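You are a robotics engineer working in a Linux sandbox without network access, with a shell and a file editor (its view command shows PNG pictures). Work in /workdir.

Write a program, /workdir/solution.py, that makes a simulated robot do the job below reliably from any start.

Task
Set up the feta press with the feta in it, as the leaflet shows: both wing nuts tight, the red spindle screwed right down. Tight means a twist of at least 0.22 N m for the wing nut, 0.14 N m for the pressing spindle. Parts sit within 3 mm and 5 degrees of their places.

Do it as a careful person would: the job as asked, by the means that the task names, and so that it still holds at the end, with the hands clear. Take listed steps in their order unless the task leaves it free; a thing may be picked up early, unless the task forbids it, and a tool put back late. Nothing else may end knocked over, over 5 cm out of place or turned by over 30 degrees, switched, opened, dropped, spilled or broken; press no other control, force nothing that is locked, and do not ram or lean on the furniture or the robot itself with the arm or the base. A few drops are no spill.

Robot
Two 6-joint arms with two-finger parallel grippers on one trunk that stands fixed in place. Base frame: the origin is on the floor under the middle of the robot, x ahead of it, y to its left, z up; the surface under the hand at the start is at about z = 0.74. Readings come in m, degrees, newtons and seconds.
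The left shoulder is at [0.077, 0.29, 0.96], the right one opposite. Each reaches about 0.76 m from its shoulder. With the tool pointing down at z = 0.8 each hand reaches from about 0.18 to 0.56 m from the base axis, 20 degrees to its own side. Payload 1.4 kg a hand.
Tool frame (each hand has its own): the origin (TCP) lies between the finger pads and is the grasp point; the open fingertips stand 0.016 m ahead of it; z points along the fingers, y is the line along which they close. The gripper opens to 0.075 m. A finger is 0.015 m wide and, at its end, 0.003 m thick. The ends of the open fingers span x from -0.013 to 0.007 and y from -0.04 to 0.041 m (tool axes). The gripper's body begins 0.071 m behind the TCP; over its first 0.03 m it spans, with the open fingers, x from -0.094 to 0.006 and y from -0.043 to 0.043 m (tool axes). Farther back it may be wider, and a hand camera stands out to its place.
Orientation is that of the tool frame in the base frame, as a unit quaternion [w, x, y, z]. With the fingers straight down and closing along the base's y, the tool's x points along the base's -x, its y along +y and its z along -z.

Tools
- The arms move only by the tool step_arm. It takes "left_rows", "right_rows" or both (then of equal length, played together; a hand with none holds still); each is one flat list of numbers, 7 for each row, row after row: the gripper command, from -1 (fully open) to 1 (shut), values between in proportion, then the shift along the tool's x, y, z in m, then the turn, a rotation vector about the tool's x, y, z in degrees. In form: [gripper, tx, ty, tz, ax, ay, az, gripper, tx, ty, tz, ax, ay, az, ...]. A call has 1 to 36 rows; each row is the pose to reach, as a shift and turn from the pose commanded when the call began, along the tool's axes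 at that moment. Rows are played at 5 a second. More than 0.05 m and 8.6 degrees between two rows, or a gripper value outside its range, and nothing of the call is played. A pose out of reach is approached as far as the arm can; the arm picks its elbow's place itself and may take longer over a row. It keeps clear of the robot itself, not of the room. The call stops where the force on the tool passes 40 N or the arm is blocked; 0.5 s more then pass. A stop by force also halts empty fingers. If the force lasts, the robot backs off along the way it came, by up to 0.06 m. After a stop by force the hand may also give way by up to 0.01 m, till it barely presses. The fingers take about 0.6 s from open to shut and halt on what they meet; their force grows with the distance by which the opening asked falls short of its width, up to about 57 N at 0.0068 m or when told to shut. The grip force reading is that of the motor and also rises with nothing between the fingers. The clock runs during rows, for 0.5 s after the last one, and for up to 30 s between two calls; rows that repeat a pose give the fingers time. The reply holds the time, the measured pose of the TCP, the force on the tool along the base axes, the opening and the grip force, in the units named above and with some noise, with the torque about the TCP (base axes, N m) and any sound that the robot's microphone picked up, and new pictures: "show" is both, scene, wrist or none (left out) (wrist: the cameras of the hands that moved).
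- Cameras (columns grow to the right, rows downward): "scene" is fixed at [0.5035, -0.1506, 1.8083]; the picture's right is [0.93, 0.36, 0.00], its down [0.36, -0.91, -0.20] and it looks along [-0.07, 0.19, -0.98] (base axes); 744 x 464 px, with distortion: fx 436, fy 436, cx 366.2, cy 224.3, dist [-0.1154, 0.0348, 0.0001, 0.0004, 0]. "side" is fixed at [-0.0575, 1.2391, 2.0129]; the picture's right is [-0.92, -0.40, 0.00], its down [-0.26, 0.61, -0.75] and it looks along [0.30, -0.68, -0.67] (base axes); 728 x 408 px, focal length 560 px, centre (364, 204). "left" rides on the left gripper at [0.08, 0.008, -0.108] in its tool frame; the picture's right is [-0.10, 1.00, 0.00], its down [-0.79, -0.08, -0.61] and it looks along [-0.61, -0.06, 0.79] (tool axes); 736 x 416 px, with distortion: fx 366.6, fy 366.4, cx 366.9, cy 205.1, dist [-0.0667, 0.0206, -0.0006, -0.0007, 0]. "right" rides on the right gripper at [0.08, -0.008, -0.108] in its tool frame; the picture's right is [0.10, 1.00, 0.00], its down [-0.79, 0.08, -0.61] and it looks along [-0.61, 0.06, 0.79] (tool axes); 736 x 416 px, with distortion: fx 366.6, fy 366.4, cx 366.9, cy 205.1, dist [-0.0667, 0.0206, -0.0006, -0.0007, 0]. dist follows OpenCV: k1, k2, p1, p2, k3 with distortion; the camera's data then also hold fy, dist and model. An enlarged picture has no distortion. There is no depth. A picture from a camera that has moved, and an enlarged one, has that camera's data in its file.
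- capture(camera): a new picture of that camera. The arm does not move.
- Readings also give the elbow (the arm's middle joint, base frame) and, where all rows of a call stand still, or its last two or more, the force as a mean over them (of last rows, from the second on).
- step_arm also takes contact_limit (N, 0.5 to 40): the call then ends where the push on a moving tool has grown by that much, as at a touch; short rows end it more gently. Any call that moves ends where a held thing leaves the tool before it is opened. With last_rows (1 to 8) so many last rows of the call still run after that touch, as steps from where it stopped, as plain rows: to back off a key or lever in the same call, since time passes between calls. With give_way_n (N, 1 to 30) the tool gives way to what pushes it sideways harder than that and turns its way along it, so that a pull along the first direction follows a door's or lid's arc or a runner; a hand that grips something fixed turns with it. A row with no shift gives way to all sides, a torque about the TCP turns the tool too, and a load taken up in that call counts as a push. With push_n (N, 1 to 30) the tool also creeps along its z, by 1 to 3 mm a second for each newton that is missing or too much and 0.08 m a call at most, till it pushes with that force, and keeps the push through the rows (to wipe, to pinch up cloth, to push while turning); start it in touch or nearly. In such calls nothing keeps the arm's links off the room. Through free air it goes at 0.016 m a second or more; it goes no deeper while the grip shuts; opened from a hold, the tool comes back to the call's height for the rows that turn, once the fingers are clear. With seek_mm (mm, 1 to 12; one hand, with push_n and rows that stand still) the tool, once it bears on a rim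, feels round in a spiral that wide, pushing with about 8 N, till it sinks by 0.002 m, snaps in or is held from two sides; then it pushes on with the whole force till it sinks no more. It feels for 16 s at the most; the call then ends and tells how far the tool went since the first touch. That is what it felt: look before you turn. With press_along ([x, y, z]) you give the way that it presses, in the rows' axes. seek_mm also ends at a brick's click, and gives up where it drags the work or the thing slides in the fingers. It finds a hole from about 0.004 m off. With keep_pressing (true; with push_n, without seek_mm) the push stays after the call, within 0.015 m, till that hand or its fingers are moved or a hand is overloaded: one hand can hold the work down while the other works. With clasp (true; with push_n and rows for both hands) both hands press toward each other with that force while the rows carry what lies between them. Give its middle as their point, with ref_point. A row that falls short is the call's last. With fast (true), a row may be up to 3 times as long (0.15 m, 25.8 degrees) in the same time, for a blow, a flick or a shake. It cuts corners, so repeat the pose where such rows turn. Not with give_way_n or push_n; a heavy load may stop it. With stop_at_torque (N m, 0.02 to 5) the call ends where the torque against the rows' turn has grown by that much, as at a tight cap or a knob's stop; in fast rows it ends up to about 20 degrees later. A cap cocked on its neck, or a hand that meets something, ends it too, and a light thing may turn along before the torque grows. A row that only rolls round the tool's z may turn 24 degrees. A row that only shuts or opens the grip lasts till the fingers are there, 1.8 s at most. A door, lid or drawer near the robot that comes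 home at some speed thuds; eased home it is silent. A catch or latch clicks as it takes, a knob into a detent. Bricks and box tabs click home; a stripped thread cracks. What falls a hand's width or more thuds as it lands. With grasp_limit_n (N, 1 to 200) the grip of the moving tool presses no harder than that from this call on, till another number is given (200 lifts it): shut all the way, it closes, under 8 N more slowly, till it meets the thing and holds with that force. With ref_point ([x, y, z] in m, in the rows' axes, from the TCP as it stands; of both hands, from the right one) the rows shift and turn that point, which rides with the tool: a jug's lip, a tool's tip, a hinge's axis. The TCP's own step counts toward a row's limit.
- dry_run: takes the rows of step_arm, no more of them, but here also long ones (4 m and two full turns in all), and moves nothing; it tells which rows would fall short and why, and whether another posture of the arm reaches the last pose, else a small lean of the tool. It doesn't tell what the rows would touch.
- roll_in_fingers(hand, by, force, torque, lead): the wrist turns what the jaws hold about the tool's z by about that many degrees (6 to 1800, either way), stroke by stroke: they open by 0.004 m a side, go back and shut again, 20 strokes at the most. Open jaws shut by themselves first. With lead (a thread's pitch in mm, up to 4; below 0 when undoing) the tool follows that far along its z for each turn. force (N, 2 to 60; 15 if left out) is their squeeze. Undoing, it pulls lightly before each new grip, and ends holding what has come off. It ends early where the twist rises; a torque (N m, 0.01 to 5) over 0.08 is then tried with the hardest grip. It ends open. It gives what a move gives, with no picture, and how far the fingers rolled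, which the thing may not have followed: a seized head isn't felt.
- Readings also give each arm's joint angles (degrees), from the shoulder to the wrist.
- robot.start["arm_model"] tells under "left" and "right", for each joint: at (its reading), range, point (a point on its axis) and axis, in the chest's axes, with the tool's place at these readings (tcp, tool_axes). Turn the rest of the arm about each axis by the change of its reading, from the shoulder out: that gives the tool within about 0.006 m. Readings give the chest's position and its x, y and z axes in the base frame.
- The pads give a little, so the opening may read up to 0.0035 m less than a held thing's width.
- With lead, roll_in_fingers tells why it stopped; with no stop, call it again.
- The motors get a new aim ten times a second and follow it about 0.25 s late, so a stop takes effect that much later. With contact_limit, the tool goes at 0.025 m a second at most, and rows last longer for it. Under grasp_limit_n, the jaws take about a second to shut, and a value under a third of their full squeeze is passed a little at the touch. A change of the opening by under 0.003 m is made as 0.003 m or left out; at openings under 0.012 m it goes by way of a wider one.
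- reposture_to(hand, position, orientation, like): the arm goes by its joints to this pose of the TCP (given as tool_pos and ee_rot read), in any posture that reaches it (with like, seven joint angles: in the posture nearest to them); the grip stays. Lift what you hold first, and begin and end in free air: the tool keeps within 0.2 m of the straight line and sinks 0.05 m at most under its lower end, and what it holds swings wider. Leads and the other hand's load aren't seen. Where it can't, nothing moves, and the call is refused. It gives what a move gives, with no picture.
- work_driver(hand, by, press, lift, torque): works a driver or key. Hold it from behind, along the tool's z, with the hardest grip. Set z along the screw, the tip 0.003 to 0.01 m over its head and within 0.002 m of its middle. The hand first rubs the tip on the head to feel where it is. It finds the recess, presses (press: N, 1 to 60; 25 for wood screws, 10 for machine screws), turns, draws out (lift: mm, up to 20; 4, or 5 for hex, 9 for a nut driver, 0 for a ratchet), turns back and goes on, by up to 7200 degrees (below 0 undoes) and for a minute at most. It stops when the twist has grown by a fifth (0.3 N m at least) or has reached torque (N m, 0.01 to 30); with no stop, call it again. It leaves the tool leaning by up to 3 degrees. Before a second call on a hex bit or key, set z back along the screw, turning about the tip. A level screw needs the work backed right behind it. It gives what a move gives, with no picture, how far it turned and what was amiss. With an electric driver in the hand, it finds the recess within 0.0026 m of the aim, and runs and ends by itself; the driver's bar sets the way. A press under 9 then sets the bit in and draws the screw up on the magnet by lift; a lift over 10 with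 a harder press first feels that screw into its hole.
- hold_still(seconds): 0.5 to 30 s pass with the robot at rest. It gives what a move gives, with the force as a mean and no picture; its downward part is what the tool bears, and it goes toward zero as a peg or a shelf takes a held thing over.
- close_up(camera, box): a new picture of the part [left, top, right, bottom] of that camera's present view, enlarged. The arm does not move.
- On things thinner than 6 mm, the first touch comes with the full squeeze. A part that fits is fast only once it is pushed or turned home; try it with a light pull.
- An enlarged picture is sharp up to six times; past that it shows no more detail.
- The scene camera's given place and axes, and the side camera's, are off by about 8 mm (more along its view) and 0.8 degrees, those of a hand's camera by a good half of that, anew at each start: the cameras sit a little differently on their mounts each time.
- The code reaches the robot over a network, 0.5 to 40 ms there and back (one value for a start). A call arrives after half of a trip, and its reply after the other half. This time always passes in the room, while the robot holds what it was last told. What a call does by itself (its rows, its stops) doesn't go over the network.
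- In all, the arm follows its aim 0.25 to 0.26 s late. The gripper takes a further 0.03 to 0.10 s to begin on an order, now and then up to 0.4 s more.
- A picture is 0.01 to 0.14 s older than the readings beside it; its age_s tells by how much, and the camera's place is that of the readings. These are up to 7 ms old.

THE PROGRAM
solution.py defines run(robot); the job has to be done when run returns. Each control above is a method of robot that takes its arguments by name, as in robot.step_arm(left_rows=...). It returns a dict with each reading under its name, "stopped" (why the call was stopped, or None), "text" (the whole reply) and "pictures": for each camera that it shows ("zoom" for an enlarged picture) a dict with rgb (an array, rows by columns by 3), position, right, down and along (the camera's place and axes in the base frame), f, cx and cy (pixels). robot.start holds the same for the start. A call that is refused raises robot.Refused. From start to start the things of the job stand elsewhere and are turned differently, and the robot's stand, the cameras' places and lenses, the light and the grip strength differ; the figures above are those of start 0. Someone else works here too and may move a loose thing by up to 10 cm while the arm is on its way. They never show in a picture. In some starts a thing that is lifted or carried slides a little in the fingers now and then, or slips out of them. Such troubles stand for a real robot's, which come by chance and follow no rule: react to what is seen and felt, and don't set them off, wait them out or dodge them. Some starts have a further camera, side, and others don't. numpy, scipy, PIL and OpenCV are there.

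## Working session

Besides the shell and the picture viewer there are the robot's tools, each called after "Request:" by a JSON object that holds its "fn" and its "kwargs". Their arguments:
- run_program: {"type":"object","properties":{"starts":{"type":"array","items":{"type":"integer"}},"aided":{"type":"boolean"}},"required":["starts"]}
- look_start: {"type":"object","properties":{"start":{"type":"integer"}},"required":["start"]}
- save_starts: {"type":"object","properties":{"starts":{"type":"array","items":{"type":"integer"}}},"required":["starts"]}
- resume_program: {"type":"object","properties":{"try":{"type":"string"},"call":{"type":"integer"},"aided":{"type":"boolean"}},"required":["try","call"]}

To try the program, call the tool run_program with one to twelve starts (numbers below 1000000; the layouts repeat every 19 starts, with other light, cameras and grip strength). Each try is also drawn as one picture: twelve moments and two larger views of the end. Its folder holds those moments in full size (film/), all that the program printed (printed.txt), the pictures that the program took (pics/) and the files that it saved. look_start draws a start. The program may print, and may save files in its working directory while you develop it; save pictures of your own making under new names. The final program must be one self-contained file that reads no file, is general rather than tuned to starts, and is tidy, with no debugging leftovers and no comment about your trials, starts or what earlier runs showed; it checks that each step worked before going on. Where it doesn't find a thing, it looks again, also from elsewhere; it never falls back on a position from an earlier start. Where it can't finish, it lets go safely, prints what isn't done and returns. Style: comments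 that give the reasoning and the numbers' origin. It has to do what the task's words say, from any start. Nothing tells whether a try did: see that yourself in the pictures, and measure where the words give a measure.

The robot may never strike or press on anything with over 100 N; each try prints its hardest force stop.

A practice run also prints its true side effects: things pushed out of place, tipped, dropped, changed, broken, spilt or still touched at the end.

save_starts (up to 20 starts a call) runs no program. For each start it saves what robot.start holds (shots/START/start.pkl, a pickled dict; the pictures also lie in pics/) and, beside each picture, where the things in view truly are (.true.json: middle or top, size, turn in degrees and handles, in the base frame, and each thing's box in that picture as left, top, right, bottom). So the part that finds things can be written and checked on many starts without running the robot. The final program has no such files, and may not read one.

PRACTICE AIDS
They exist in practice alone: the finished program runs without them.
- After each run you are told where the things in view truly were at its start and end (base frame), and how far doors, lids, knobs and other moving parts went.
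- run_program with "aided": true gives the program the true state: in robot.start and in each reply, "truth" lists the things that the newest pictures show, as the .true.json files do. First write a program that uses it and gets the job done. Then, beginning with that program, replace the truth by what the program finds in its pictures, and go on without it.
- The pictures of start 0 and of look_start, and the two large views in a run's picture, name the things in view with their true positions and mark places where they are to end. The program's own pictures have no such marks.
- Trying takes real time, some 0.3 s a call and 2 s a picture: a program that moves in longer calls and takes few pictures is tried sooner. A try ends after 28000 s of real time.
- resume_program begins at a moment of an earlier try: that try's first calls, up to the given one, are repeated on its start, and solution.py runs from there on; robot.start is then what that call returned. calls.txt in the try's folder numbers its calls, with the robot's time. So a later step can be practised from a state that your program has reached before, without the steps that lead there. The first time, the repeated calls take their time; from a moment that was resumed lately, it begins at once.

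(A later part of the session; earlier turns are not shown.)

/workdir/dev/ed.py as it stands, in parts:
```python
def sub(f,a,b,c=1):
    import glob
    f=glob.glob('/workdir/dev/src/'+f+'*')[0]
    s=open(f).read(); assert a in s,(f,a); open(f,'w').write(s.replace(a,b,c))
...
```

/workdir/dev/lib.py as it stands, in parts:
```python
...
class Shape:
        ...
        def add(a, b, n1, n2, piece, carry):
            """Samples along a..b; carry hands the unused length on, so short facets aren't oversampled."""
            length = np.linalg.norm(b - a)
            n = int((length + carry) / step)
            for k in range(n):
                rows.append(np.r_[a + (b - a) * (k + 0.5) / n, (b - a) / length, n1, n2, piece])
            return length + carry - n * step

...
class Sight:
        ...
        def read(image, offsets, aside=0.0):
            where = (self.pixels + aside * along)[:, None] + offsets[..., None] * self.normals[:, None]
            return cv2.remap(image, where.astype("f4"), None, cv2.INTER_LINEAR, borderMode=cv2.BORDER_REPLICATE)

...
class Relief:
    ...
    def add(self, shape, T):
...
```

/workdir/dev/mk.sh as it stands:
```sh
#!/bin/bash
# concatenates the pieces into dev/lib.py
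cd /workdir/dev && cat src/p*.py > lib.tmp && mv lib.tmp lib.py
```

```bash
cd /workdir/dev/src; cat p40_world.py
```

```text
# --------------------------------------------------------------------------------------
# The arms. Joints: swing, shoulder, elbow, wrist pitch, wrist yaw, roll; lengths from arm_model.
# --------------------------------------------------------------------------------------
HIP = {"left": np.array([0.06, 0.3, 0.96]), "right": np.array([0.06, -0.3, 0.96])}  # swing axis at shoulder height
SHOULDER, UPPER, FORE, CRANK, WRIST = 0.02, 0.264, 0.2522, 13.76, 0.0738
TCP = np.array([0.0443, 0, 0.1665])  # from the wrist yaw joint, in the tool's axes
# A little inside the joints' ranges; past these values of elbow and pitch the controller leans the tool.
LOWEST, HIGHEST = np.array([-140, -60, 36, -80, -80, -116]), np.array([140, 110, 168, 83, 80, 116])


def forward(hand, q):
    """The tool's pose at joint angles q, and each joint's point and axis."""
    swing, shoulder, elbow, pitch, yaw, roll = q * DEG
    out, aside = np.array([np.cos(swing), np.sin(swing), 0]), np.array([-np.sin(swing), np.cos(swing), 0])
    leans = [shoulder, shoulder + elbow - CRANK * DEG, shoulder + elbow + pitch, shoulder + elbow + pitch + np.pi / 2]
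    upper, fore, wrist, across = np.sin(leans)[:, None] * out + np.cos(leans)[:, None] * Z
    points = np.cumsum([HIP[hand], SHOULDER * out, UPPER * upper, FORE * fore, WRIST * wrist, 0 * Z], 0)
    z, y = np.cos(yaw) * wrist + np.sin(yaw) * aside, np.cos(yaw) * aside - np.sin(yaw) * wrist
    R = np.array([np.cos(roll) * across + np.sin(roll) * y, np.cos(roll) * y - np.sin(roll) * across, z]).T
    return pose(points[5] + R @ TCP, R), points, np.array([Z, aside, aside, aside, -across, z])


def joints(hand, T, elbow=CRANK):
    """Joint angles for one tool pose or an array of them. What lies too far out for that much bend at the
    elbow (left out: a straight arm, which is out of range) is drawn in, at its height."""
    x, z = T[..., :3, 0], T[..., :3, 2]
    w = T[..., :3, 3] - T[..., :3, :3] @ TCP - HIP[hand]
    swing = np.arctan2(w[..., 1], w[..., 0])
    cos, sin = np.cos(swing), np.sin(swing)
    yaw = np.arcsin(np.clip(z[..., 1] * cos - z[..., 0] * sin, -1, 1))
    lean = np.arctan2(z[..., 0] * cos + z[..., 1] * sin, z[..., 2]) % (2 * np.pi)
    across = np.stack([np.cos(lean) * cos, np.cos(lean) * sin, -np.sin(lean)], -1)
    roll = np.arctan2(-np.sum(across * T[..., :3, 1], -1), np.sum(across * x, -1))
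    v = w[..., 2] - WRIST * np.cos(lean)
    most = np.sqrt(np.maximum(UPPER ** 2 + FORE ** 2 + 2 * UPPER * FORE * np.cos((elbow - CRANK) * DEG) - v ** 2, 0))
    u = np.minimum(np.hypot(w[..., 0], w[..., 1]) - SHOULDER - WRIST * np.sin(lean), most)
    far = np.hypot(u, v)
    shoulder = np.arctan2(u, v) - np.arccos(np.clip((UPPER ** 2 + far ** 2 - FORE ** 2) / (2 * UPPER * far), -1, 1))
    elbow = np.arccos(np.clip((far ** 2 - UPPER ** 2 - FORE ** 2) / (2 * UPPER * FORE), -1, 1)) + CRANK * DEG
    return np.stack([swing, shoulder, elbow, lean - shoulder - elbow, yaw, roll], -1) / DEG


def leeway(q):
    """Degrees to the nearest joint limit."""
    return np.minimum(q - LOWEST, HIGHEST - q).min(-1)


def leant(hand, tools, degrees):
    """The tool poses, turned about the TCP so that the fingers point outward by that much more."""
    tools, axes = np.array(tools), np.cross(unit((tools[..., :3, 3] - HIP[hand]) * [1, 1, 0]), Z)
    tools[..., :3, :3] = Rotation.from_rotvec(axes * degrees * DEG).as_matrix() @ tools[..., :3, :3]
    return tools


def attainable(hand, T, solve):
    """T or, where that is too far out or too high for the arm, T leant as much as it takes, up to 20 degrees."""
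    tools = leant(hand, np.array([T] * 11), np.arange(0, 21, 2)[:, None])
    q = solve(tools)
    fine = (q[:, 2] > LOWEST[2]) & (q[:, 3] < HIGHEST[3])
    return tools[fine.argmax() if fine.any() else -1]


def weight_torques(T, points, axes):
    """Rough torques (N m) of the arm's own weight on its joints, which its sag goes with."""
    middles = np.vstack([(points[1:4] + points[2:5]) / 2, points[4], apply(T, np.array([-0.04, 0, -0.09]))])
    weights = 9.8 * np.array([1.2, 1.0, 0.45, 0.4, 0.7])
    return np.array([axes[j] @ np.cross(weights[k:] @ (middles[k:] - points[j]), -Z) for j, k in enumerate([0, 0, 1, 2, 3, 4])])


def about(p):
    """Takes a small motion (shift, turn about the origin) to the same motion as (shift, turn about p)."""
    A = np.eye(6)
    A[:3, 3:] = -skew(p)
    return A


def turned(R):
    return np.kron(np.eye(2), R)


def spread(mm, degrees):
    """A covariance of nudges; one figure or three for each half."""
    return np.diag(np.r_[np.ones(3) * mm * MM, np.ones(3) * degrees * DEG] ** 2)


# --------------------------------------------------------------------------------------
# One Kalman filter over the poses of all things and cameras and over the arms' errors
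# --------------------------------------------------------------------------------------
class Thing:
    """Something with a pose on a parent: None (the room), another Thing or an Arm."""

    def __init__(self, world, kind, local, cov, parent=None):
        self.kind, self.shape, self.local, self.parent = kind, SHAPES.get(kind), local, parent
        self.index, self.tried = world.grow(cov, self), []  # tried: the grasps on it that haven't ended well

    @property
    def T(self):
        return self.local if self.parent is None else self.parent.T @ self.local

    def slopes(self, n):
        """How the filter's n unknowns move this thing."""
        J = np.zeros((6, n)) if self.parent is None else self.parent.slopes(n)
        J[:, self.index] = about(-self.T[:3, 3]) @ turned(np.eye(3) if self.parent is None else self.parent.T[:3, :3])
        return J

    def correct(self, d):
        self.local = nudge(self.local, d)


class Arm:
    """The true tool pose is the read one with: an offset in each joint, a sag of each joint by its
    torque, a shift of the whole arm, a small rest that is new in each posture, and the play in the
    swing joint's gears, by which it lags behind its motor."""
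    REST = np.r_[np.full(3, 0.7 * MM), np.full(3, 0.25 * DEG), 0.05 * DEG]
    PLAY = 0.12  # degrees to either side, as the hand's camera shows after moves to and fro

    def __init__(self, world, hand, reply):
        self.hand, self.world, self.parent = hand, world, None
        self.grip, self.held, self.pinch, self.asked = -1.0, None, 0.0, None  # pinch: the opening with which it took hold
        self.errors, self.lag = np.r_[np.zeros(6), np.array([0, 0, 0, 0.4, 0, 0]) * DEG, np.zeros(10)], 0.0
        sigmas = np.r_[np.array([1, 1, 1, 3, 2, 3, 0, 0.2, 0.2, 0.4, 0.4, 0.2]) * DEG, [0.008] * 3, self.REST]
        self.index = world.grow(np.diag(sigmas ** 2), self)
        self.read = None
        self.note(reply)
        self.camera = Thing(world, hand, inv(self.read) @ Picture(reply["pictures"][hand]).told, spread(4.5, 0.35), self)

    def note(self, reply):
        w, x, y, z = reply[self.hand + "_ee_rot"]
        read = pose(reply[self.hand + "_tool_pos"], Rotation.from_quat([x, y, z, w]).as_matrix())
        q = joints(self.hand, read)
        if self.read is not None:
            moved, swung = gap(self.read, read), q[0] - self.q[0]
            self.lag = np.clip(self.lag - swung, -self.PLAY, self.PLAY)
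            keep = np.exp(-np.r_[[np.linalg.norm(moved[:3]) / 0.2 + np.linalg.norm(moved[3:]) / (60 * DEG)] * 6, abs(swung) / self.PLAY])
            rest, P = self.index[15:], self.world.P
            self.errors[15:] *= keep
            P[rest] *= keep[:, None]
            P[:, rest] *= keep
            P[rest, rest] += (1 - keep ** 2) * self.REST ** 2
        self.read, self.q, self.width = read, q, reply[self.hand + "_gripper_width"]
        self.correct(0)

    def bent(self, q):
        """By how many degrees the joints truly stand past these readings."""
        bent = (self.errors[:6] + self.errors[6:12] * weight_torques(*forward(self.hand, q))) / DEG
        bent[0] += self.lag + self.errors[21] / DEG
        return bent

    def true(self, q):
        return nudge(shifted(forward(self.hand, q + self.bent(q))[0], self.errors[12:15]), self.errors[15:21])

    def aim(self, T):
        """The joint readings at which the tool truly is at T. A swing of under 0.04 degrees (0.3 mm) isn't
        worth crossing the play for."""
        q = joints(self.hand, shifted(nudge(T, -self.errors[15:21]), -self.errors[12:15]))
        q = q - self.bent(q - self.bent(q))
        swing = q[0] - self.q[0]
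        q[0] += self.lag + np.sign(swing) * self.PLAY if abs(swing) > 0.04 else -swing
        return q

    def aims(self, tools):
        """The same to a degree, for many poses at once."""
        return joints(self.hand, tools - np.pad(self.errors[12:15, None], ((0, 1), (3, 0)))) - self.bent(np.array([0, 30, 70, 65, 0, 0]))

    def correct(self, d):
        self.errors = self.errors + d
        self.T = self.true(self.q)

    def slopes(self, n):
        T, points, axes = forward(self.hand, self.q + self.bent(self.q))
        turns = np.c_[np.cross(points + self.errors[12:15], axes), axes].T
        J = np.zeros((6, n))
        J[:, self.index] = np.c_[turns, turns * weight_torques(T, points, axes), np.eye(6)[:, :3], about(-self.T[:3, 3]), turns[:, 0]]
        return J


class World:
    FLOOR = spread(0.1, 0.08)  # what one fit is good for at best, given the shapes' own errors

    def __init__(self, start):
        self.P, self.members = np.zeros((0, 0)), []
        self.arms = {hand: Arm(self, hand, start) for hand in HANDS}
        self.scene = Thing(self, "scene", Picture(start["pictures"]["scene"]).told, spread((7, 7, 12), 0.6))
        self.things, self.base = [], None
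        self.edge = 0.15  # x of the table's front edge; it can't be nearer than the robot's own beam

    def grow(self, cov, member):
        n = len(self.P)
        self.P = np.pad(self.P, (0, len(cov)))
        self.P[n:, n:] = cov
        self.members.append(member)
        return np.arange(n, len(self.P))

    def all(self, *kinds):
        return [t for t in self.things if t.kind in kinds]

    def group(self, thing):
        """The thing and what rides on it."""
        return [thing] + [t for t in self.things if t.parent is thing]

    def is_twin(self, thing, T):
        """Whether the thing, if it were at T, would be just another sight of the second nut or tube."""
        middle = thing.shape.middle
        return any(t is not thing and np.linalg.norm(apply(t.T, middle) - apply(T, middle)) < 15 * MM for t in self.all(thing.kind))

    def loosen(self, thing, cov):
        """The thing may have moved on its parent by this much (in the room's axes)."""
        R = turned(np.eye(3) if thing.parent is None else thing.parent.T[:3, :3])
        self.P[np.ix_(thing.index, thing.index)] += R.T @ cov @ R

    def reset(self, thing, T, cov, parent=None):
        """Forgets where the thing was."""
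        self.P[thing.index] = self.P[:, thing.index] = 0
        thing.parent, thing.local = parent, T if parent is None else inv(parent.T) @ T
        self.loosen(thing, cov)

    def attach(self, thing, parent, cov):
        """From now on the thing moves with this parent."""
        n, T, before = len(self.P), thing.T, thing.slopes(len(self.P))
        thing.parent, thing.local = parent, T if parent is None else inv(parent.T) @ T
        after = thing.slopes(n)
        own = after[:, thing.index].copy()
        after[:, thing.index] = 0
        F = np.eye(n)
        F[thing.index] = np.linalg.solve(own, before - after)
        self.P = F @ self.P @ F.T
        self.loosen(thing, cov)

    def relative(self, thing, other):
        """How the unknowns nudge the thing as seen from the other (or from the room)."""
        n = len(self.P)
        return about(thing.T[:3, 3]) @ (thing.slopes(n) - (0 if other is None else other.slopes(n)))

    def doubt(self, thing, other=None):
        J = self.relative(thing, other)
        return J @ self.P @ J.T + spread(0.05, 0.05)

    def learn(self, J, info, pull):
        """Takes in a measurement of J @ unknowns, given as its information and information vector."""
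        gain = self.P @ J.T @ np.linalg.inv(np.eye(len(J)) + info @ J @ self.P @ J.T)
        d = gain @ pull
        self.P = self.P - gain @ info @ J @ self.P
        self.P = (self.P + self.P.T) / 2
        for member in self.members:
            member.correct(d[member.index])

    def accept(self, thing, camera, fit):
        damp = np.linalg.inv(np.eye(6) + fit.info @ self.FLOOR)
        self.learn(self.relative(thing, camera), damp @ fit.info, damp @ fit.pull)

    def tie(self, thing, other, T, cov):
        """Takes in that the thing, as seen from the other, is at T."""
        info = np.linalg.inv(cov)
        self.learn(self.relative(thing, other), info, info @ gap(thing.T, T))

    def blockers(self, thing, camera):
        found = [(t.shape, t.T, 0.7 * MM) for t in self.things if t is not thing and t.kind not in FLAT]
        for arm in self.arms.values():
            own = arm is camera.parent
            found += [(RAIL if own and s is PALM else s, T, (0.7 if own else 4) * MM) for s, T in gripper(arm.T, arm.width)]
        return found

    def ground(self, points):
        """The height of the table or board under each point."""
        height = np.full(points.shape[:-1], TABLE)
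        for board in self.all("green board", "white board"):
            height[(np.abs(apply(inv(board.T), points)[..., :2]) < board.shape.points.max(0)[:2]).all(-1)] = TABLE + BOARD
        return height

    def settle(self, kind, T):
        """The pose, let down and tipped as it would come to rest, and by how much that is in doubt: much
        where a board's edge or the bar's cradles decide it."""
        shape = SHAPES[kind]
        if kind in ON_TABLE:
            return shifted(T, (TABLE - T[2, 3]) * Z), spread(0, 0)
        if kind == "bar":
            return shifted(T, (self.ground(T[None, :3, 3])[0] + CRADLED - T[2, 3]) * Z), spread((0, 0, 5), (1.5, 1.5, 0))
        middle, arms = apply(T, shape.middle), (shape.cloud - shape.middle) @ T[:3, :3].T
        arms = arms[arms[:, 2] < arms[:, 2].min() + 4 * MM]
        ground = self.ground(middle + arms)
        tips = np.array(list(itertools.product(np.arange(-20, 21, 2), repeat=2)) if np.ptp(ground) else [(0, 0)]) * DEG
        heights = (ground - arms[:, 2] * np.cos(np.linalg.norm(tips, axis=1))[:, None] - np.sin(tips) @ (arms[:, [1, 0]] * [1, -1]).T).max(1)
        best = np.argmin(heights + 1e-3 * np.linalg.norm(tips, axis=1))
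        R = Rotation.from_rotvec(np.r_[tips[best], 0]).as_matrix() @ T[:3, :3]
        doubtful = tips[best].any() or np.ptp(self.ground(middle + ring(8 * MM, 0, n=4)))
        return pose(np.r_[middle[:2], heights[best]] - R @ shape.middle, R), spread((0, 0, 1.5), (3, 3, 0)) * bool(doubtful)
```

```bash
cd /workdir; ls runs | tail -12; ls runs/044_start158; grep -E "TRU|EST|centre_mould" runs/044_start158/log.txt | cut -c1-330 | tail -42; head -c 1500 runs/044_start158/calls.txt
```

```text
042_start140
043_start128
044_start147
044_start148
044_start149
044_start152
044_start153
044_start157
044_start158
044_start159
044_start161
044_start162
calls.txt
ck_bar.pkl
ck_drain.pkl
ck_feta.pkl
ck_mould.pkl
ck_nut-1.pkl
ck_nut1.pkl
ck_plate.pkl
ck_spindle.pkl
ck_tray.pkl
ck_tube-1.pkl
ck_tube1.pkl
film
film.png
log.txt
moves.pkl
ov
pics
printed.txt
solution.py
 513  712.4  TRU2 tra[0.0, 0.0, 33.0]-1 dra[0.0, 0.0, 42.0]+0 mou[0.1, -1.0, 61.0]-1 fet[2.0, 0.1, 54.0]-1 pla[0.1, -2.0, 89.0]-1 bar[-0.1, 1.0, 117.0]+0 
 521  728.1  TRU2 tra[0.0, 0.0, 33.0]-1 dra[0.0, 0.0, 42.0]+0 mou[0.1, -1.0, 61.0]-1 fet[2.0, 0.1, 54.0]-1 pla[0.1, -2.0, 89.0]-1 bar[-0.1, 1.0, 117.0]+0 
 529  744.2  TRU2 tra[0.0, 0.0, 33.0]-1 dra[0.0, 0.0, 42.0]+0 mou[0.1, -1.0, 61.0]-1 fet[2.0, 0.1, 54.0]-1 pla[0.1, -2.0, 89.0]-1 bar[-0.1, 1.0, 117.0]+0 
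 536  759.2  TRU2 tra[0.0, 0.0, 33.0]-1 dra[0.0, 0.0, 42.0]-1 mou[0.1, -1.0, 61.0]-1 fet[2.0, 0.1, 54.0]-1 pla[0.1, -2.0, 89.0]-1 bar[-0.1, 1.0, 117.0]+0 
 543  773.8  TRU2 tra[0.0, 0.0, 33.0]-1 dra[0.0, 0.0, 42.0]+0 mou[0.1, -1.0, 61.0]-1 fet[2.0, 0.1, 54.0]-1 pla[0.1, -2.0, 89.0]-1 bar[-0.1, 1.0, 117.0]+0 
 551  789.4  TRU2 tra[0.0, 0.0, 33.0]-1 dra[0.0, 0.0, 42.0]+0 mou[0.1, -1.0, 61.0]-1 fet[2.0, -0.9, 54.0]-1 pla[0.1, -2.0, 89.0]-1 bar[-0.9, -1.1, 117.0]+0 
 558  804.4  TRU2 tra[0.0, 0.0, 33.0]-1 dra[0.1, -1.0, 42.0]+0 mou[0.1, -1.0, 61.0]+0 fet[2.0, -0.9, 54.0]-1 pla[0.1, -2.0, 89.0]-1 bar[-0.9, -1.1, 117.0]+0 
 565  819.4  TRU2 tra[0.0, 0.0, 33.0]-1 dra[0.1, -1.0, 42.0]+0 mou[0.1, -2.0, 61.0]+0 fet[2.0, -0.9, 54.0]-1 pla[0.1, -2.0, 89.0]-1 bar[-0.9, -1.1, 117.0]+0 
 572  834.4  TRU2 tra[0.0, 0.0, 33.0]-1 dra[0.1, -1.0, 42.0]+0 mou[0.1, -2.0, 61.0]+0 fet[2.0, -0.9, 54.0]-1 pla[0.2, -3.0, 89.0]+0 bar[-1.0, -0.1, 117.0]+0 
 579  849.1  TRU2 tra[0.0, 0.0, 33.0]-1 dra[0.1, -1.0, 42.0]+0 mou[-0.9, -2.0, 61.0]+0 fet[1.1, -0.9, 54.0]-1 pla[-0.8, -3.0, 89.0]+0 bar[-1.0, -0.1, 117.0]-1 
 586  864.1  TRU2 tra[-0.1, 1.0, 33.0]-1 dra[0.0, 0.0, 42.0]+0 mou[-0.9, -1.1, 61.0]+0 fet[1.0, 0.1, 54.0]-1 pla[-0.9, -2.0, 89.0]+0 bar[-1.1, 0.9, 117.0]-1 
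 593  872.6  TRU2 tra[-0.1, 1.0, 33.0]-1 dra[0.0, 0.0, 42.0]+0 mou[-0.9, -1.1, 61.0]+0 fet[1.0, 0.1, 54.0]-1 pla[-0.9, -2.0, 89.0]+0 bar[-1.1, 0.9, 117.0]-1 
 601  879.9  TRU2 tra[1.0, 0.1, 33.0]-1 dra[1.1, -0.9, 42.0]+0 mou[0.1, -2.0, 61.0]-1 fet[2.0, -0.9, 54.0]-1 pla[0.2, -3.0, 89.0]-1 bar[0.0, 0.0, 117.0]-1 
 744 1093.9  TRU2 tra[1.0, 0.1, 33.0]-1 dra[1.1, -0.9, 42.0]+0 mou[0.1, -2.0, 61.0]-1 fet[2.0, -0.9, 54.0]-1 pla[0.2, -3.0, 89.0]-1 bar[0.0, 0.0, 117.0]-1 
 751 1108.9  TRU2 tra[0.0, 0.0, 33.0]-1 dra[0.1, -1.0, 42.0]+0 mou[-0.9, -2.0, 61.0]+0 fet[1.1, -0.9, 54.0]-1 pla[-0.9, -2.0, 89.0]+0 bar[-1.0, -0.1, 117.0]-1 
 759 1124.6  TRU2 tra[0.0, 0.0, 33.0]-1 dra[0.1, -1.0, 42.0]+0 mou[-0.9, -1.1, 61.0]+0 fet[1.1, -0.9, 54.0]-1 pla[-0.9, -2.0, 89.0]+0 bar[-1.0, -0.1, 117.0]-1 
 767 1140.3  TRU2 tra[0.0, 0.0, 33.0]-1 dra[0.1, -1.0, 42.0]-1 mou[-0.9, -2.0, 61.0]-1 fet[1.1, -0.9, 54.0]-1 pla[-0.9, -2.0, 89.0]-1 bar[-1.0, -0.1, 117.0]-1 
 774 1155.3  TRU2 tra[0.0, 0.0, 33.0]-1 dra[0.1, -1.0, 42.0]-1 mou[-0.9, -2.0, 61.0]-1 fet[1.1, -0.9, 54.0]-1 pla[-0.8, -3.0, 89.0]-1 bar[-1.0, -0.1, 117.0]-1 
 781 1170.8  TRU2 tra[0.0, 0.0, 33.0]-1 dra[0.1, -1.0, 42.0]-1 mou[-0.9, -2.0, 61.0]-1 fet[1.1, -0.9, 54.0]-1 pla[-0.8, -3.0, 89.0]-1 bar[-1.0, -0.1, 117.0]-1 
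 788 1186.0  TRU2 tra[0.0, 0.0, 33.0]-1 dra[0.1, -1.0, 42.0]-1 mou[-0.9, -2.0, 61.0]-1 fet[1.1, -0.9, 54.0]-1 pla[-0.8, -3.0, 89.0]-1 bar[-1.0, -0.1, 117.0]-1 
 795 1200.8  TRU2 tra[0.0, 0.0, 33.0]-1 dra[0.1, -1.0, 42.0]+0 mou[-0.9, -2.0, 61.0]+0 fet[1.1, -0.9, 54.0]-1 pla[-0.8, -3.0, 89.0]+0 bar[0.0, 0.0, 117.0]-1 
 803 1216.9  TRU2 tra[0.0, 0.0, 33.0]-1 dra[0.0, 0.0, 42.0]+0 mou[-0.9, -1.1, 61.0]+0 fet[1.1, -0.9, 54.0]-1 pla[-0.9, -2.0, 89.0]+0 bar[0.0, 0.0, 117.0]-1 
 811 1232.5  TRU2 tra[0.0, 0.0, 33.0]-1 dra[0.0, 0.0, 42.0]+0 mou[-0.9, -1.1, 61.0]+0 fet[1.1, -0.9, 54.0]-1 pla[-0.9, -2.0, 89.0]+0 bar[0.0, 0.0, 117.0]-1 
 819 1248.7  TRU2 tra[0.0, 0.0, 33.0]+0 dra[0.0, 0.0, 42.0]+0 mou[0.1, -1.0, 61.0]+0 fet[1.1, -0.9, 54.0]-1 pla[-0.9, -2.0, 89.0]+0 bar[0.0, 0.0, 117.0]-1 
 826 1256.9  TRU2 tra[-0.1, 1.0, 33.0]+0 dra[0.0, 0.0, 42.0]+0 mou[0.1, -1.0, 61.0]+0 fet[1.1, -0.9, 54.0]-1 pla[-0.9, -2.0, 89.0]+0 bar[-0.1, 1.0, 117.0]+0 
 833 1263.0  TRU2 tra[-0.1, 1.0, 33.0]+0 dra[0.0, 0.0, 42.0]+0 mou[0.1, -1.0, 61.0]+0 fet[1.1, -0.9, 54.0]-1 pla[-0.9, -2.0, 89.0]+0 bar[0.0, 0.0, 117.0]+0 
 833 1263.0 >> centre_mould
 835 1265.8  EST3 bar[0.1, 0.1, 111.4, -0.2] dra[-0.1, 0.8, 27.8, -0.0] mou[0.2, 2.0, 34.8, -0.1] pla[0.4, 0.9, 74.9, 0.2] 
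 835 1265.8  TRU3 tra[-0.1, 1.0, 33.0]+0 dra[0.0, 0.0, 42.0]+0 mou[0.1, -1.0, 61.0]+0 fet[1.1, -0.9, 54.0]-1 pla[-0.9, -2.0, 89.0]+0 bar[0.0, 0.0, 117.0]+0 
 861 1290.2  EST bar[0.1, 0.0, 111.3, -0.2] dra[-0.1, 0.8, 27.8, -0.0] mou[0.2, 0.6, 34.3, 0.1] pla[0.4, 0.9, 74.9, 0.2] tub[88.5, 0.2, 24.4, 30.1] tub[-87.5, 0.0, 24.6, -59.9] tra[0.2, -1.1, 25.0, -0.2] fet[0.2, 0.3, 34.3, 0.0] nut[88.0, 0.0, 125.0, 17.4] nut[-88.0, -0.1, 124.3, 18.0]
 861 1290.2  TRU tra[0.0, 0.0, 33.0]+0 dra[0.1, -1.0, 42.0]+0 mou[-1.0, -0.1, 61.0]+0 fet[1.1, -0.9, 54.0]+0 pla[-0.9, -1.1, 89.0]+0 bar[-0.1, 1.0, 117.0]+0 tub[-88.2, 1.4, 67.0]-57 tub[87.1, 0.6, 67.0]+29 nut[-88.1, 0.4, 135.0]+18 nut[88.1, 0.6, 135.0]+18
 863 1293.8  EST3 bar[0.1, 0.0, 111.3, -0.2] dra[-0.1, 0.8, 27.8, -0.0] mou[0.5, 0.8, 34.1, 0.2] pla[0.4, 0.9, 74.9, 0.2] 
 863 1293.8  TRU3 tra[0.0, 0.0, 33.0]+0 dra[0.1, -1.0, 42.0]+0 mou[-1.0, -0.1, 61.0]+0 fet[1.1, -0.9, 54.0]+0 pla[-0.9, -1.1, 89.0]+0 bar[-0.1, 1.0, 117.0]+0 
1027 1529.6  TRU2 tra[0.0, 0.0, 33.0]-1 dra[0.1, -2.0, 42.0]-1 mou[-0.9, -1.1, 61.0]-1 fet[1.1, -1.9, 54.0]-1 pla[-0.9, -2.0, 89.0]+0 bar[0.0, 0.0, 117.0]-1 
1037 1547.0  TRU2 tra[1.0, 0.1, 33.0]+0 dra[0.1, -1.0, 42.0]+0 mou[0.1, -1.0, 61.0]+0 fet[2.1, -0.8, 54.0]+0 pla[0.1, -1.0, 89.0]+0 bar[0.0, 0.0, 117.0]+0 
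1046 1563.3  TRU2 tra[0.0, 0.0, 33.0]-1 dra[0.1, -1.0, 42.0]+0 mou[-0.9, -1.1, 61.0]+0 fet[1.2, -1.9, 54.0]-1 pla[-0.8, -2.1, 89.0]+0 bar[0.0, 0.0, 117.0]-1 
1054 1578.7  TRU2 tra[0.0, 0.0, 33.0]+0 dra[0.1, -1.0, 42.0]+0 mou[-0.9, -1.1, 61.0]+0 fet[1.1, -0.9, 54.0]-1 pla[-0.7, -2.1, 89.0]+0 bar[0.0, 0.0, 117.0]-1 
1061 1593.0  TRU2 tra[0.0, 0.0, 33.0]+0 dra[0.1, -1.0, 42.0]+0 mou[-0.9, -1.1, 61.0]+0 fet[1.3, -1.8, 54.0]-1 pla[-0.7, -2.1, 89.0]+0 bar[0.0, 0.0, 117.0]-1 
1068 1607.5  TRU2 tra[0.0, 0.0, 33.0]+0 dra[-0.8, -1.1, 42.0]+0 mou[-0.8, -1.1, 61.0]+0 fet[1.3, -1.8, 54.0]+0 pla[-1.7, -2.3, 89.0]+0 bar[-1.0, -0.2, 117.0]+0 
1075 1622.0  TRU2 tra[0.0, 0.0, 33.0]+0 dra[0.2, -1.0, 42.0]+0 mou[-0.8, -1.1, 61.0]+0 fet[1.3, -1.8, 54.0]+0 pla[-1.7, -2.3, 89.0]+0 bar[0.0, 0.0, 117.0]+0 
1082 1630.8  TRU2 tra[1.0, 0.2, 33.0]-1 dra[0.2, -1.0, 42.0]-1 mou[-0.6, -2.1, 61.0]-1 fet[1.3, -1.8, 54.0]-1 pla[-0.5, -3.1, 89.0]-1 bar[0.0, 0.0, 117.0]-1 
1089 1636.5  TRU2 tra[1.0, 0.2, 33.0]-1 dra[0.3, -2.0, 42.0]-1 mou[-0.6, -2.1, 61.0]-1 fet[1.3, -1.8, 54.0]-1 pla[-0.5, -3.1, 89.0]-1 bar[0.0, 0.0, 117.0]-1 
1 4.8 s step_arm
2 8.2 s step_arm
3 8.2 s capture
4 8.2 s close_up
5 8.3 s close_up
6 8.3 s close_up
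7 8.3 s close_up
8 8.4 s close_up
9 8.4 s close_up
10 8.4 s close_up
11 8.4 s close_up
12 35.7 s step_arm
13 35.8 s capture
14 39.5 s step_arm
15 39.5 s capture
16 44.8 s step_arm
17 52.4 s step_arm
18 52.4 s capture
19 56.0 s step_arm
20 56.0 s capture
21 69.3 s step_arm
22 70.6 s step_arm
23 78.4 s step_arm
24 82.5 s step_arm
25 82.5 s capture
26 84.1 s step_arm
27 85.4 s step_arm
28 85.5 s capture
29 86.7 s step_arm
30 88.3 s step_arm
31 89.2 s step_arm
32 91.0 s step_arm
33 92.2 s step_arm
34 93.6 s step_arm
35 94.7 s step_arm
36 96.0 s step_arm
37 97.0 s step_arm
38 98.2 s step_arm
39 99.7 s step_arm
40 101.2 s step_arm
41 102.7 s step_arm
42 104.2 s step_arm
43 105.8 s step_arm
44 107.3 s step_arm
45 108.2 s step_arm
46 109.3 s step_arm
47 110.3 s step_arm
48 116.5 s step_arm
49 116.5 s capture
50 127.5 s step_arm
51 127.6 s capture
52 128.9 s step_arm
53 130.0 s step_arm
54 130.0 s capture
55 131.2 s step_arm
56 132.2 s step_arm
57 133.1 s step_arm
58 134.0 s step_arm
59 135.6 s step_arm
60 136.5 s step_arm
61 138.3 s step_arm
62 139.2 s step_arm
63 139.3 s capture
64 149.2 s step_arm
65 149.3 s capture
66 150.5 s step_arm
67 151.5 s step_arm
68 152.2 s step_arm
69 153.1 s step_arm
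70 153.1 s capture
71 158.9 s step_arm
72 158.9 s capture
73 160.6 s step_arm
74 161.8 s step_arm
75 162.7 s step_arm
76 162.7 s capture
77 163.9 s step_arm
78 164.9 s step_arm
79 165.8 s ste
```

```bash
cd /workdir; cat > /tmp/unused.py <<'E'
import ast,re,sys
src=open(sys.argv[1]).read(); tree=ast.parse(src)
names=set()
for n in ast.walk(tree):
    if isinstance(n,(ast.FunctionDef,ast.ClassDef)): names.add(n.name)
    elif isinstance(n,ast.Name) and isinstance(n.ctx,ast.Store): names.add(n.id)
    elif isinstance(n,ast.Attribute) and isinstance(n.ctx,ast.Store): names.add(n.attr)
loads={n.id for n in ast.walk(tree) if isinstance(n,ast.Name) and isinstance(n.ctx,ast.Load)}|{n.attr for n in ast.walk(tree) if isinstance(n,ast.Attribute) and isinstance(n.ctx,ast.Load)}
print('never loaded',sorted(names-loads))
import builtins
glob={n.name for n in tree.body if isinstance(n,(ast.FunctionDef,ast.ClassDef))}
for n in tree.body:
    if isinstance(n,ast.Assign): glob|={x.id for t in n.targets for x in ast.walk(t) if isinstance(x,ast.Name)}
    if isinstance(n,(ast.Import,ast.ImportFrom)): glob|={a.asname or a.name for a in n.names}
for f in ast.walk(tree):
    if isinstance(f,ast.FunctionDef):
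        st={n.id for n in ast.walk(f) if isinstance(n,ast.Name) and isinstance(n.ctx,ast.Store)}|{a.arg for a in f.args.args+f.args.kwonlyargs}
        ld={n.id for n in ast.walk(f) if isinstance(n,ast.Name) and isinstance(n.ctx,ast.Load)}
        u=st-ld-{'_','self'}
        if u: print(f.name,f.lineno,'unused',u)
        sh=st&glob
        if sh: print(f.name,f.lineno,'shadows',sh)
for f in tree.body:
    for g in ([f] if isinstance(f,ast.FunctionDef) else f.body if isinstance(f,ast.ClassDef) else []):
        if isinstance(g,ast.FunctionDef):
            st={n.id for n in ast.walk(g) if isinstance(n,ast.Name) and isinstance(n.ctx,ast.Store)}|{n.arg for n in ast.walk(g) if isinstance(n,ast.arg)}|{n.name for n in ast.walk(g) if isinstance(n,(ast.FunctionDef,ast.ExceptHandler))}
            ld={n.id for n in ast.walk(g) if isinstance(n,ast.Name) and isinstance(n.ctx,ast.Load)}
            u=ld-st-glob-set(dir(builtins))
            if u: print(g.name,'UNDEFINED',u)
L=[len(l) for l in src.split('\n')]
print('lines',len(L),'>120',sum(l>120 for l in L),'>140',sum(l>140 for l in L),'>150',sum(l>150 for l in L),'max',max(L))
E
dev/mk.sh; python3 /tmp/unused.py dev/lib.py; which black ruff yapf autopep8
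```

```text
never loaded ['_']
tray_shape 233 shadows {'run'}
match 494 shadows {'spread'}
search 502 shadows {'spread'}
__init__ 534 shadows {'spread'}
note 694 shadows {'moved'}
lack 1033 shadows {'level'}
gripper_lack 1037 shadows {'level'}
route 1350 shadows {'level'}
viewpoint 1491 shadows {'slant'}
__init__ 2110 shadows {'slant'}
climb 1354 shadows {'level'}
lines 2442 >120 110 >140 19 >150 7 max 164which: no black in (/usr/local/sbin:/usr/local/bin:/usr/sbin:/usr/bin:/sbin:/bin)
which: no ruff in (/usr/local/sbin:/usr/local/bin:/usr/sbin:/usr/bin:/sbin:/bin)
which: no yapf in (/usr/local/sbin:/usr/local/bin:/usr/sbin:/usr/bin:/sbin:/bin)
which: no autopep8 in (/usr/local/sbin:/usr/local/bin:/usr/sbin:/usr/bin:/sbin:/bin)
```

```bash
cd /workdir; cp -r dev/src dev/src_bak_ctx14; awk 'length>136{print FILENAME":"FNR": "$0}' dev/src/p*.py | sed 's#dev/src/##'; cat dev/ed.py
```

```text
p20_parts.py:53:     "plate": Shape([(block((-50.8, 50.8), (-28.3, 28.3), (0, 7.7)), "wood"), (cylinder(12.9, 7.7, 29.5), "wood")], [ring(9.1, 29.5)], 2),
p30_picture.py:41:             gx, gy = cv2.Sobel(self.fine[..., channel], -1, 1, 0, scale=1 / 8), cv2.Sobel(self.fine[..., channel], -1, 0, 1, scale=1 / 8)
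p40_world.py:136:             keep = np.exp(-np.r_[[np.linalg.norm(moved[:3]) / 0.2 + np.linalg.norm(moved[3:]) / (60 * DEG)] * 6, abs(swung) / self.PLAY])
p40_world.py:165:         return joints(self.hand, tools - np.pad(self.errors[12:15, None], ((0, 1), (3, 0)))) - self.bent(np.array([0, 30, 70, 65, 0, 0]))
p40_world.py:284:         heights = (ground - arms[:, 2] * np.cos(np.linalg.norm(tips, axis=1))[:, None] - np.sin(tips) @ (arms[:, [1, 0]] * [1, -1]).T).max(1)
p50_survey.py:109:         if all(np.linalg.norm(apply(T, shape.middle) - apply(A, shape.middle)) > 3 * step or np.trace(A[:3, :3].T @ T[:3, :3]) < 2.6 for A in chosen):
p60_plan.py:19: FINGER_PROBES, PALM_PROBES = np.vstack([FINGERS[1].points[FINGERS[1].points[:, 2] > 0], probes_of(FINGERS[1], 7.5 * MM)]), probes_of(PALM, 11 * MM)
p60_plan.py:117:     return all(part.depth(apply(inv(where), cloud)).max() < -(5 * MM if part is PALM else margin) for part, where in gripper(tool, min(opening, OPEN)))
p60_plan.py:232:         own = own + 0.6 * (np.linalg.norm((grasps - tried)[:, :3, 2:] * [1, 30], axis=(1, 2)) < 0.4) * (np.abs(grasps[:, :3, 1] @ tried[:3, 1]) > 0.93)
p60_plan.py:237:         spins = (thing.kind == "nut" and T[2, 2] > 0.5) * (np.abs(grasps[:, 0, 1] * grasps[:, 1, 1]) > 0.1)  # upright, and pinched aslant
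p60_plan.py:238:         return np.array([take_costs(arm, relief, T @ grasps, widths, np.where(ok, own + 4 * spins, np.inf)) for arm, ok in zip(arms, among)])
p60_plan.py:241:         return np.array([put_costs(arm, relief, seat.T @ grasps, widths, np.where(ok, 0.0, np.inf) + (seat.suits(arm, seat, grasps) if seat.suits else 0), seat)
p70_rig.py:188:             handicap = 0.05 + 3 / len(fit.sight.edge) + 0.008 * leap @ np.linalg.solve(cov, leap)  # few edges are easily fitted by chance
p70_rig.py:190:             if convincing(thing.kind, fit, 0.06 if k else -0.06, 0.35) and not world.is_twin(thing, fit.T) and (best is None or merit > best[0]):
p70_rig.py:227:         worths = [(self.share(t, picture, camera) * np.sqrt(t.shape.radius / group[0].shape.radius), t) for t in group if t.kind in kinds and t is not skip]
p70_rig.py:305:         for corner in itertools.product(*[np.linspace(a, b, int((b - a) / (0.92 * s)) + 2).astype(int) for a, b, s in zip(low, high, size)]):
p70_rig.py:307:                 shots.append(self.call("close_up", camera="scene", box=[int(v) for v in (*corner, *(corner + size))])["pictures"]["zoom"])
p70_rig.py:344:         places = np.array(list(itertools.product((0.3, 0.5), np.arange(-0.35, 0.6, 0.225), [TABLE]))) + max(self.world.edge - 0.2, 0) * X
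p80_handle.py:41:     return np.hypot(abs(x) - ROD_X * (thing.kind == "nut"), y) < 3 * MM and z < THREADS[thing.kind].mouth + MM and thing.local[2, 2] > 0.99
p80_handle.py:237:             if above < seat.entry - 6 * MM and thing.kind not in WATCHED:  # it found the way in, but jammed: next time straight from there
p80_handle.py:262:         if self.look_at(arm, thing, STILL, spread(6, 14 if thing.kind in ("nut", "feta") else 6), picture=picture) is False:  # those may roll
p82_drag.py:10: FOOTPRINT = np.array([x + 1j * y for x in np.linspace(-110, 110, 9) for y in np.linspace(-62.5, 62.5, 5) if abs(x) > 100 or abs(y) > 60]) * MM
p82_drag.py:42:         gaps = np.minimum(room.take(relief.cells(np.stack([outline.real, outline.imag], -1))) - 10 * MM, outline.real - world.edge + 20 * MM)
p82_drag.py:51:         costs = ((np.maximum(stretch(places[:, -1], headings[:, -1]) - EASY_REACH, 0) / 0.015) ** 2 + np.abs(pulls).sum(1) / 0.1 + (turned_by / (30 * DEG)) ** 2
p82_drag.py:71:                 plans += [(costs[n, k] + 0.6 * (len(poses) - 2 * n), arm, grasps[k], widths[k], poses[:2 * n]) for n, k in np.argwhere(np.isfinite(costs)) if n > 1]
p82_drag.py:87:         if end[0] < world.edge + 0.06 or others.lack(cloud + np.linspace(by / 4, by, 4)[:, None, None] * way, 0).max() > max(others.lack(cloud, 0), 4 * MM):
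p85_screw.py:22: THREADS = {"nut": Thread(1.25, 134, 2.5, 124.8, 9.5, 17, -8, 180, 0.33, 35), "spindle": Thread(4, 124.8, 4.2, 104, 56, 42.3, 0, 60, 0.22, 62)}
p85_screw.py:59:         self.world.reset(thing, base.T @ pose((side * ROD_X, 0, height), rot(Z, yaw_of(on_base))), spread((0.2, 0.2, 1), (0.3, 0.3, 4)), base)
p90_job.py:9:          "feta": ("mould", 0, 55, 36, 12), "plate": ("mould", 40.3, 14.7, 2, 3), "tube": ("base", 25, 109, 10, 3), "bar": ("base", 111, 23, 3, 3)}
p90_job.py:71:                     for beyond in (1.2 * MM * unit(gap(mould.T, seat.T)[:3] * [1, 1, 0]), 0 * Z):  # what it drags along trails by its play
p90_job.py:113:                                   or (not wary and self.discover(thing, picture, world.scene, square_about(base.T[:3, 3], 0.14), on=base))):
def sub(f,a,b,c=1):
    import glob
    f=glob.glob('/workdir/dev/src/'+f+'*')[0]
    s=open(f).read(); assert a in s,(f,a); open(f,'w').write(s.replace(a,b,c))
def swap(f,a,b,new):
    """replaces from the start of a up to the start of b (None: the end)"""
    import glob
    f=glob.glob('/workdir/dev/src/'+f+'*')[0]
    s=open(f).read(); i=s.index(a); j=len(s) if b is None else s.index(b,i+1); open(f,'w').write(s[:i]+new+s[j:])
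```

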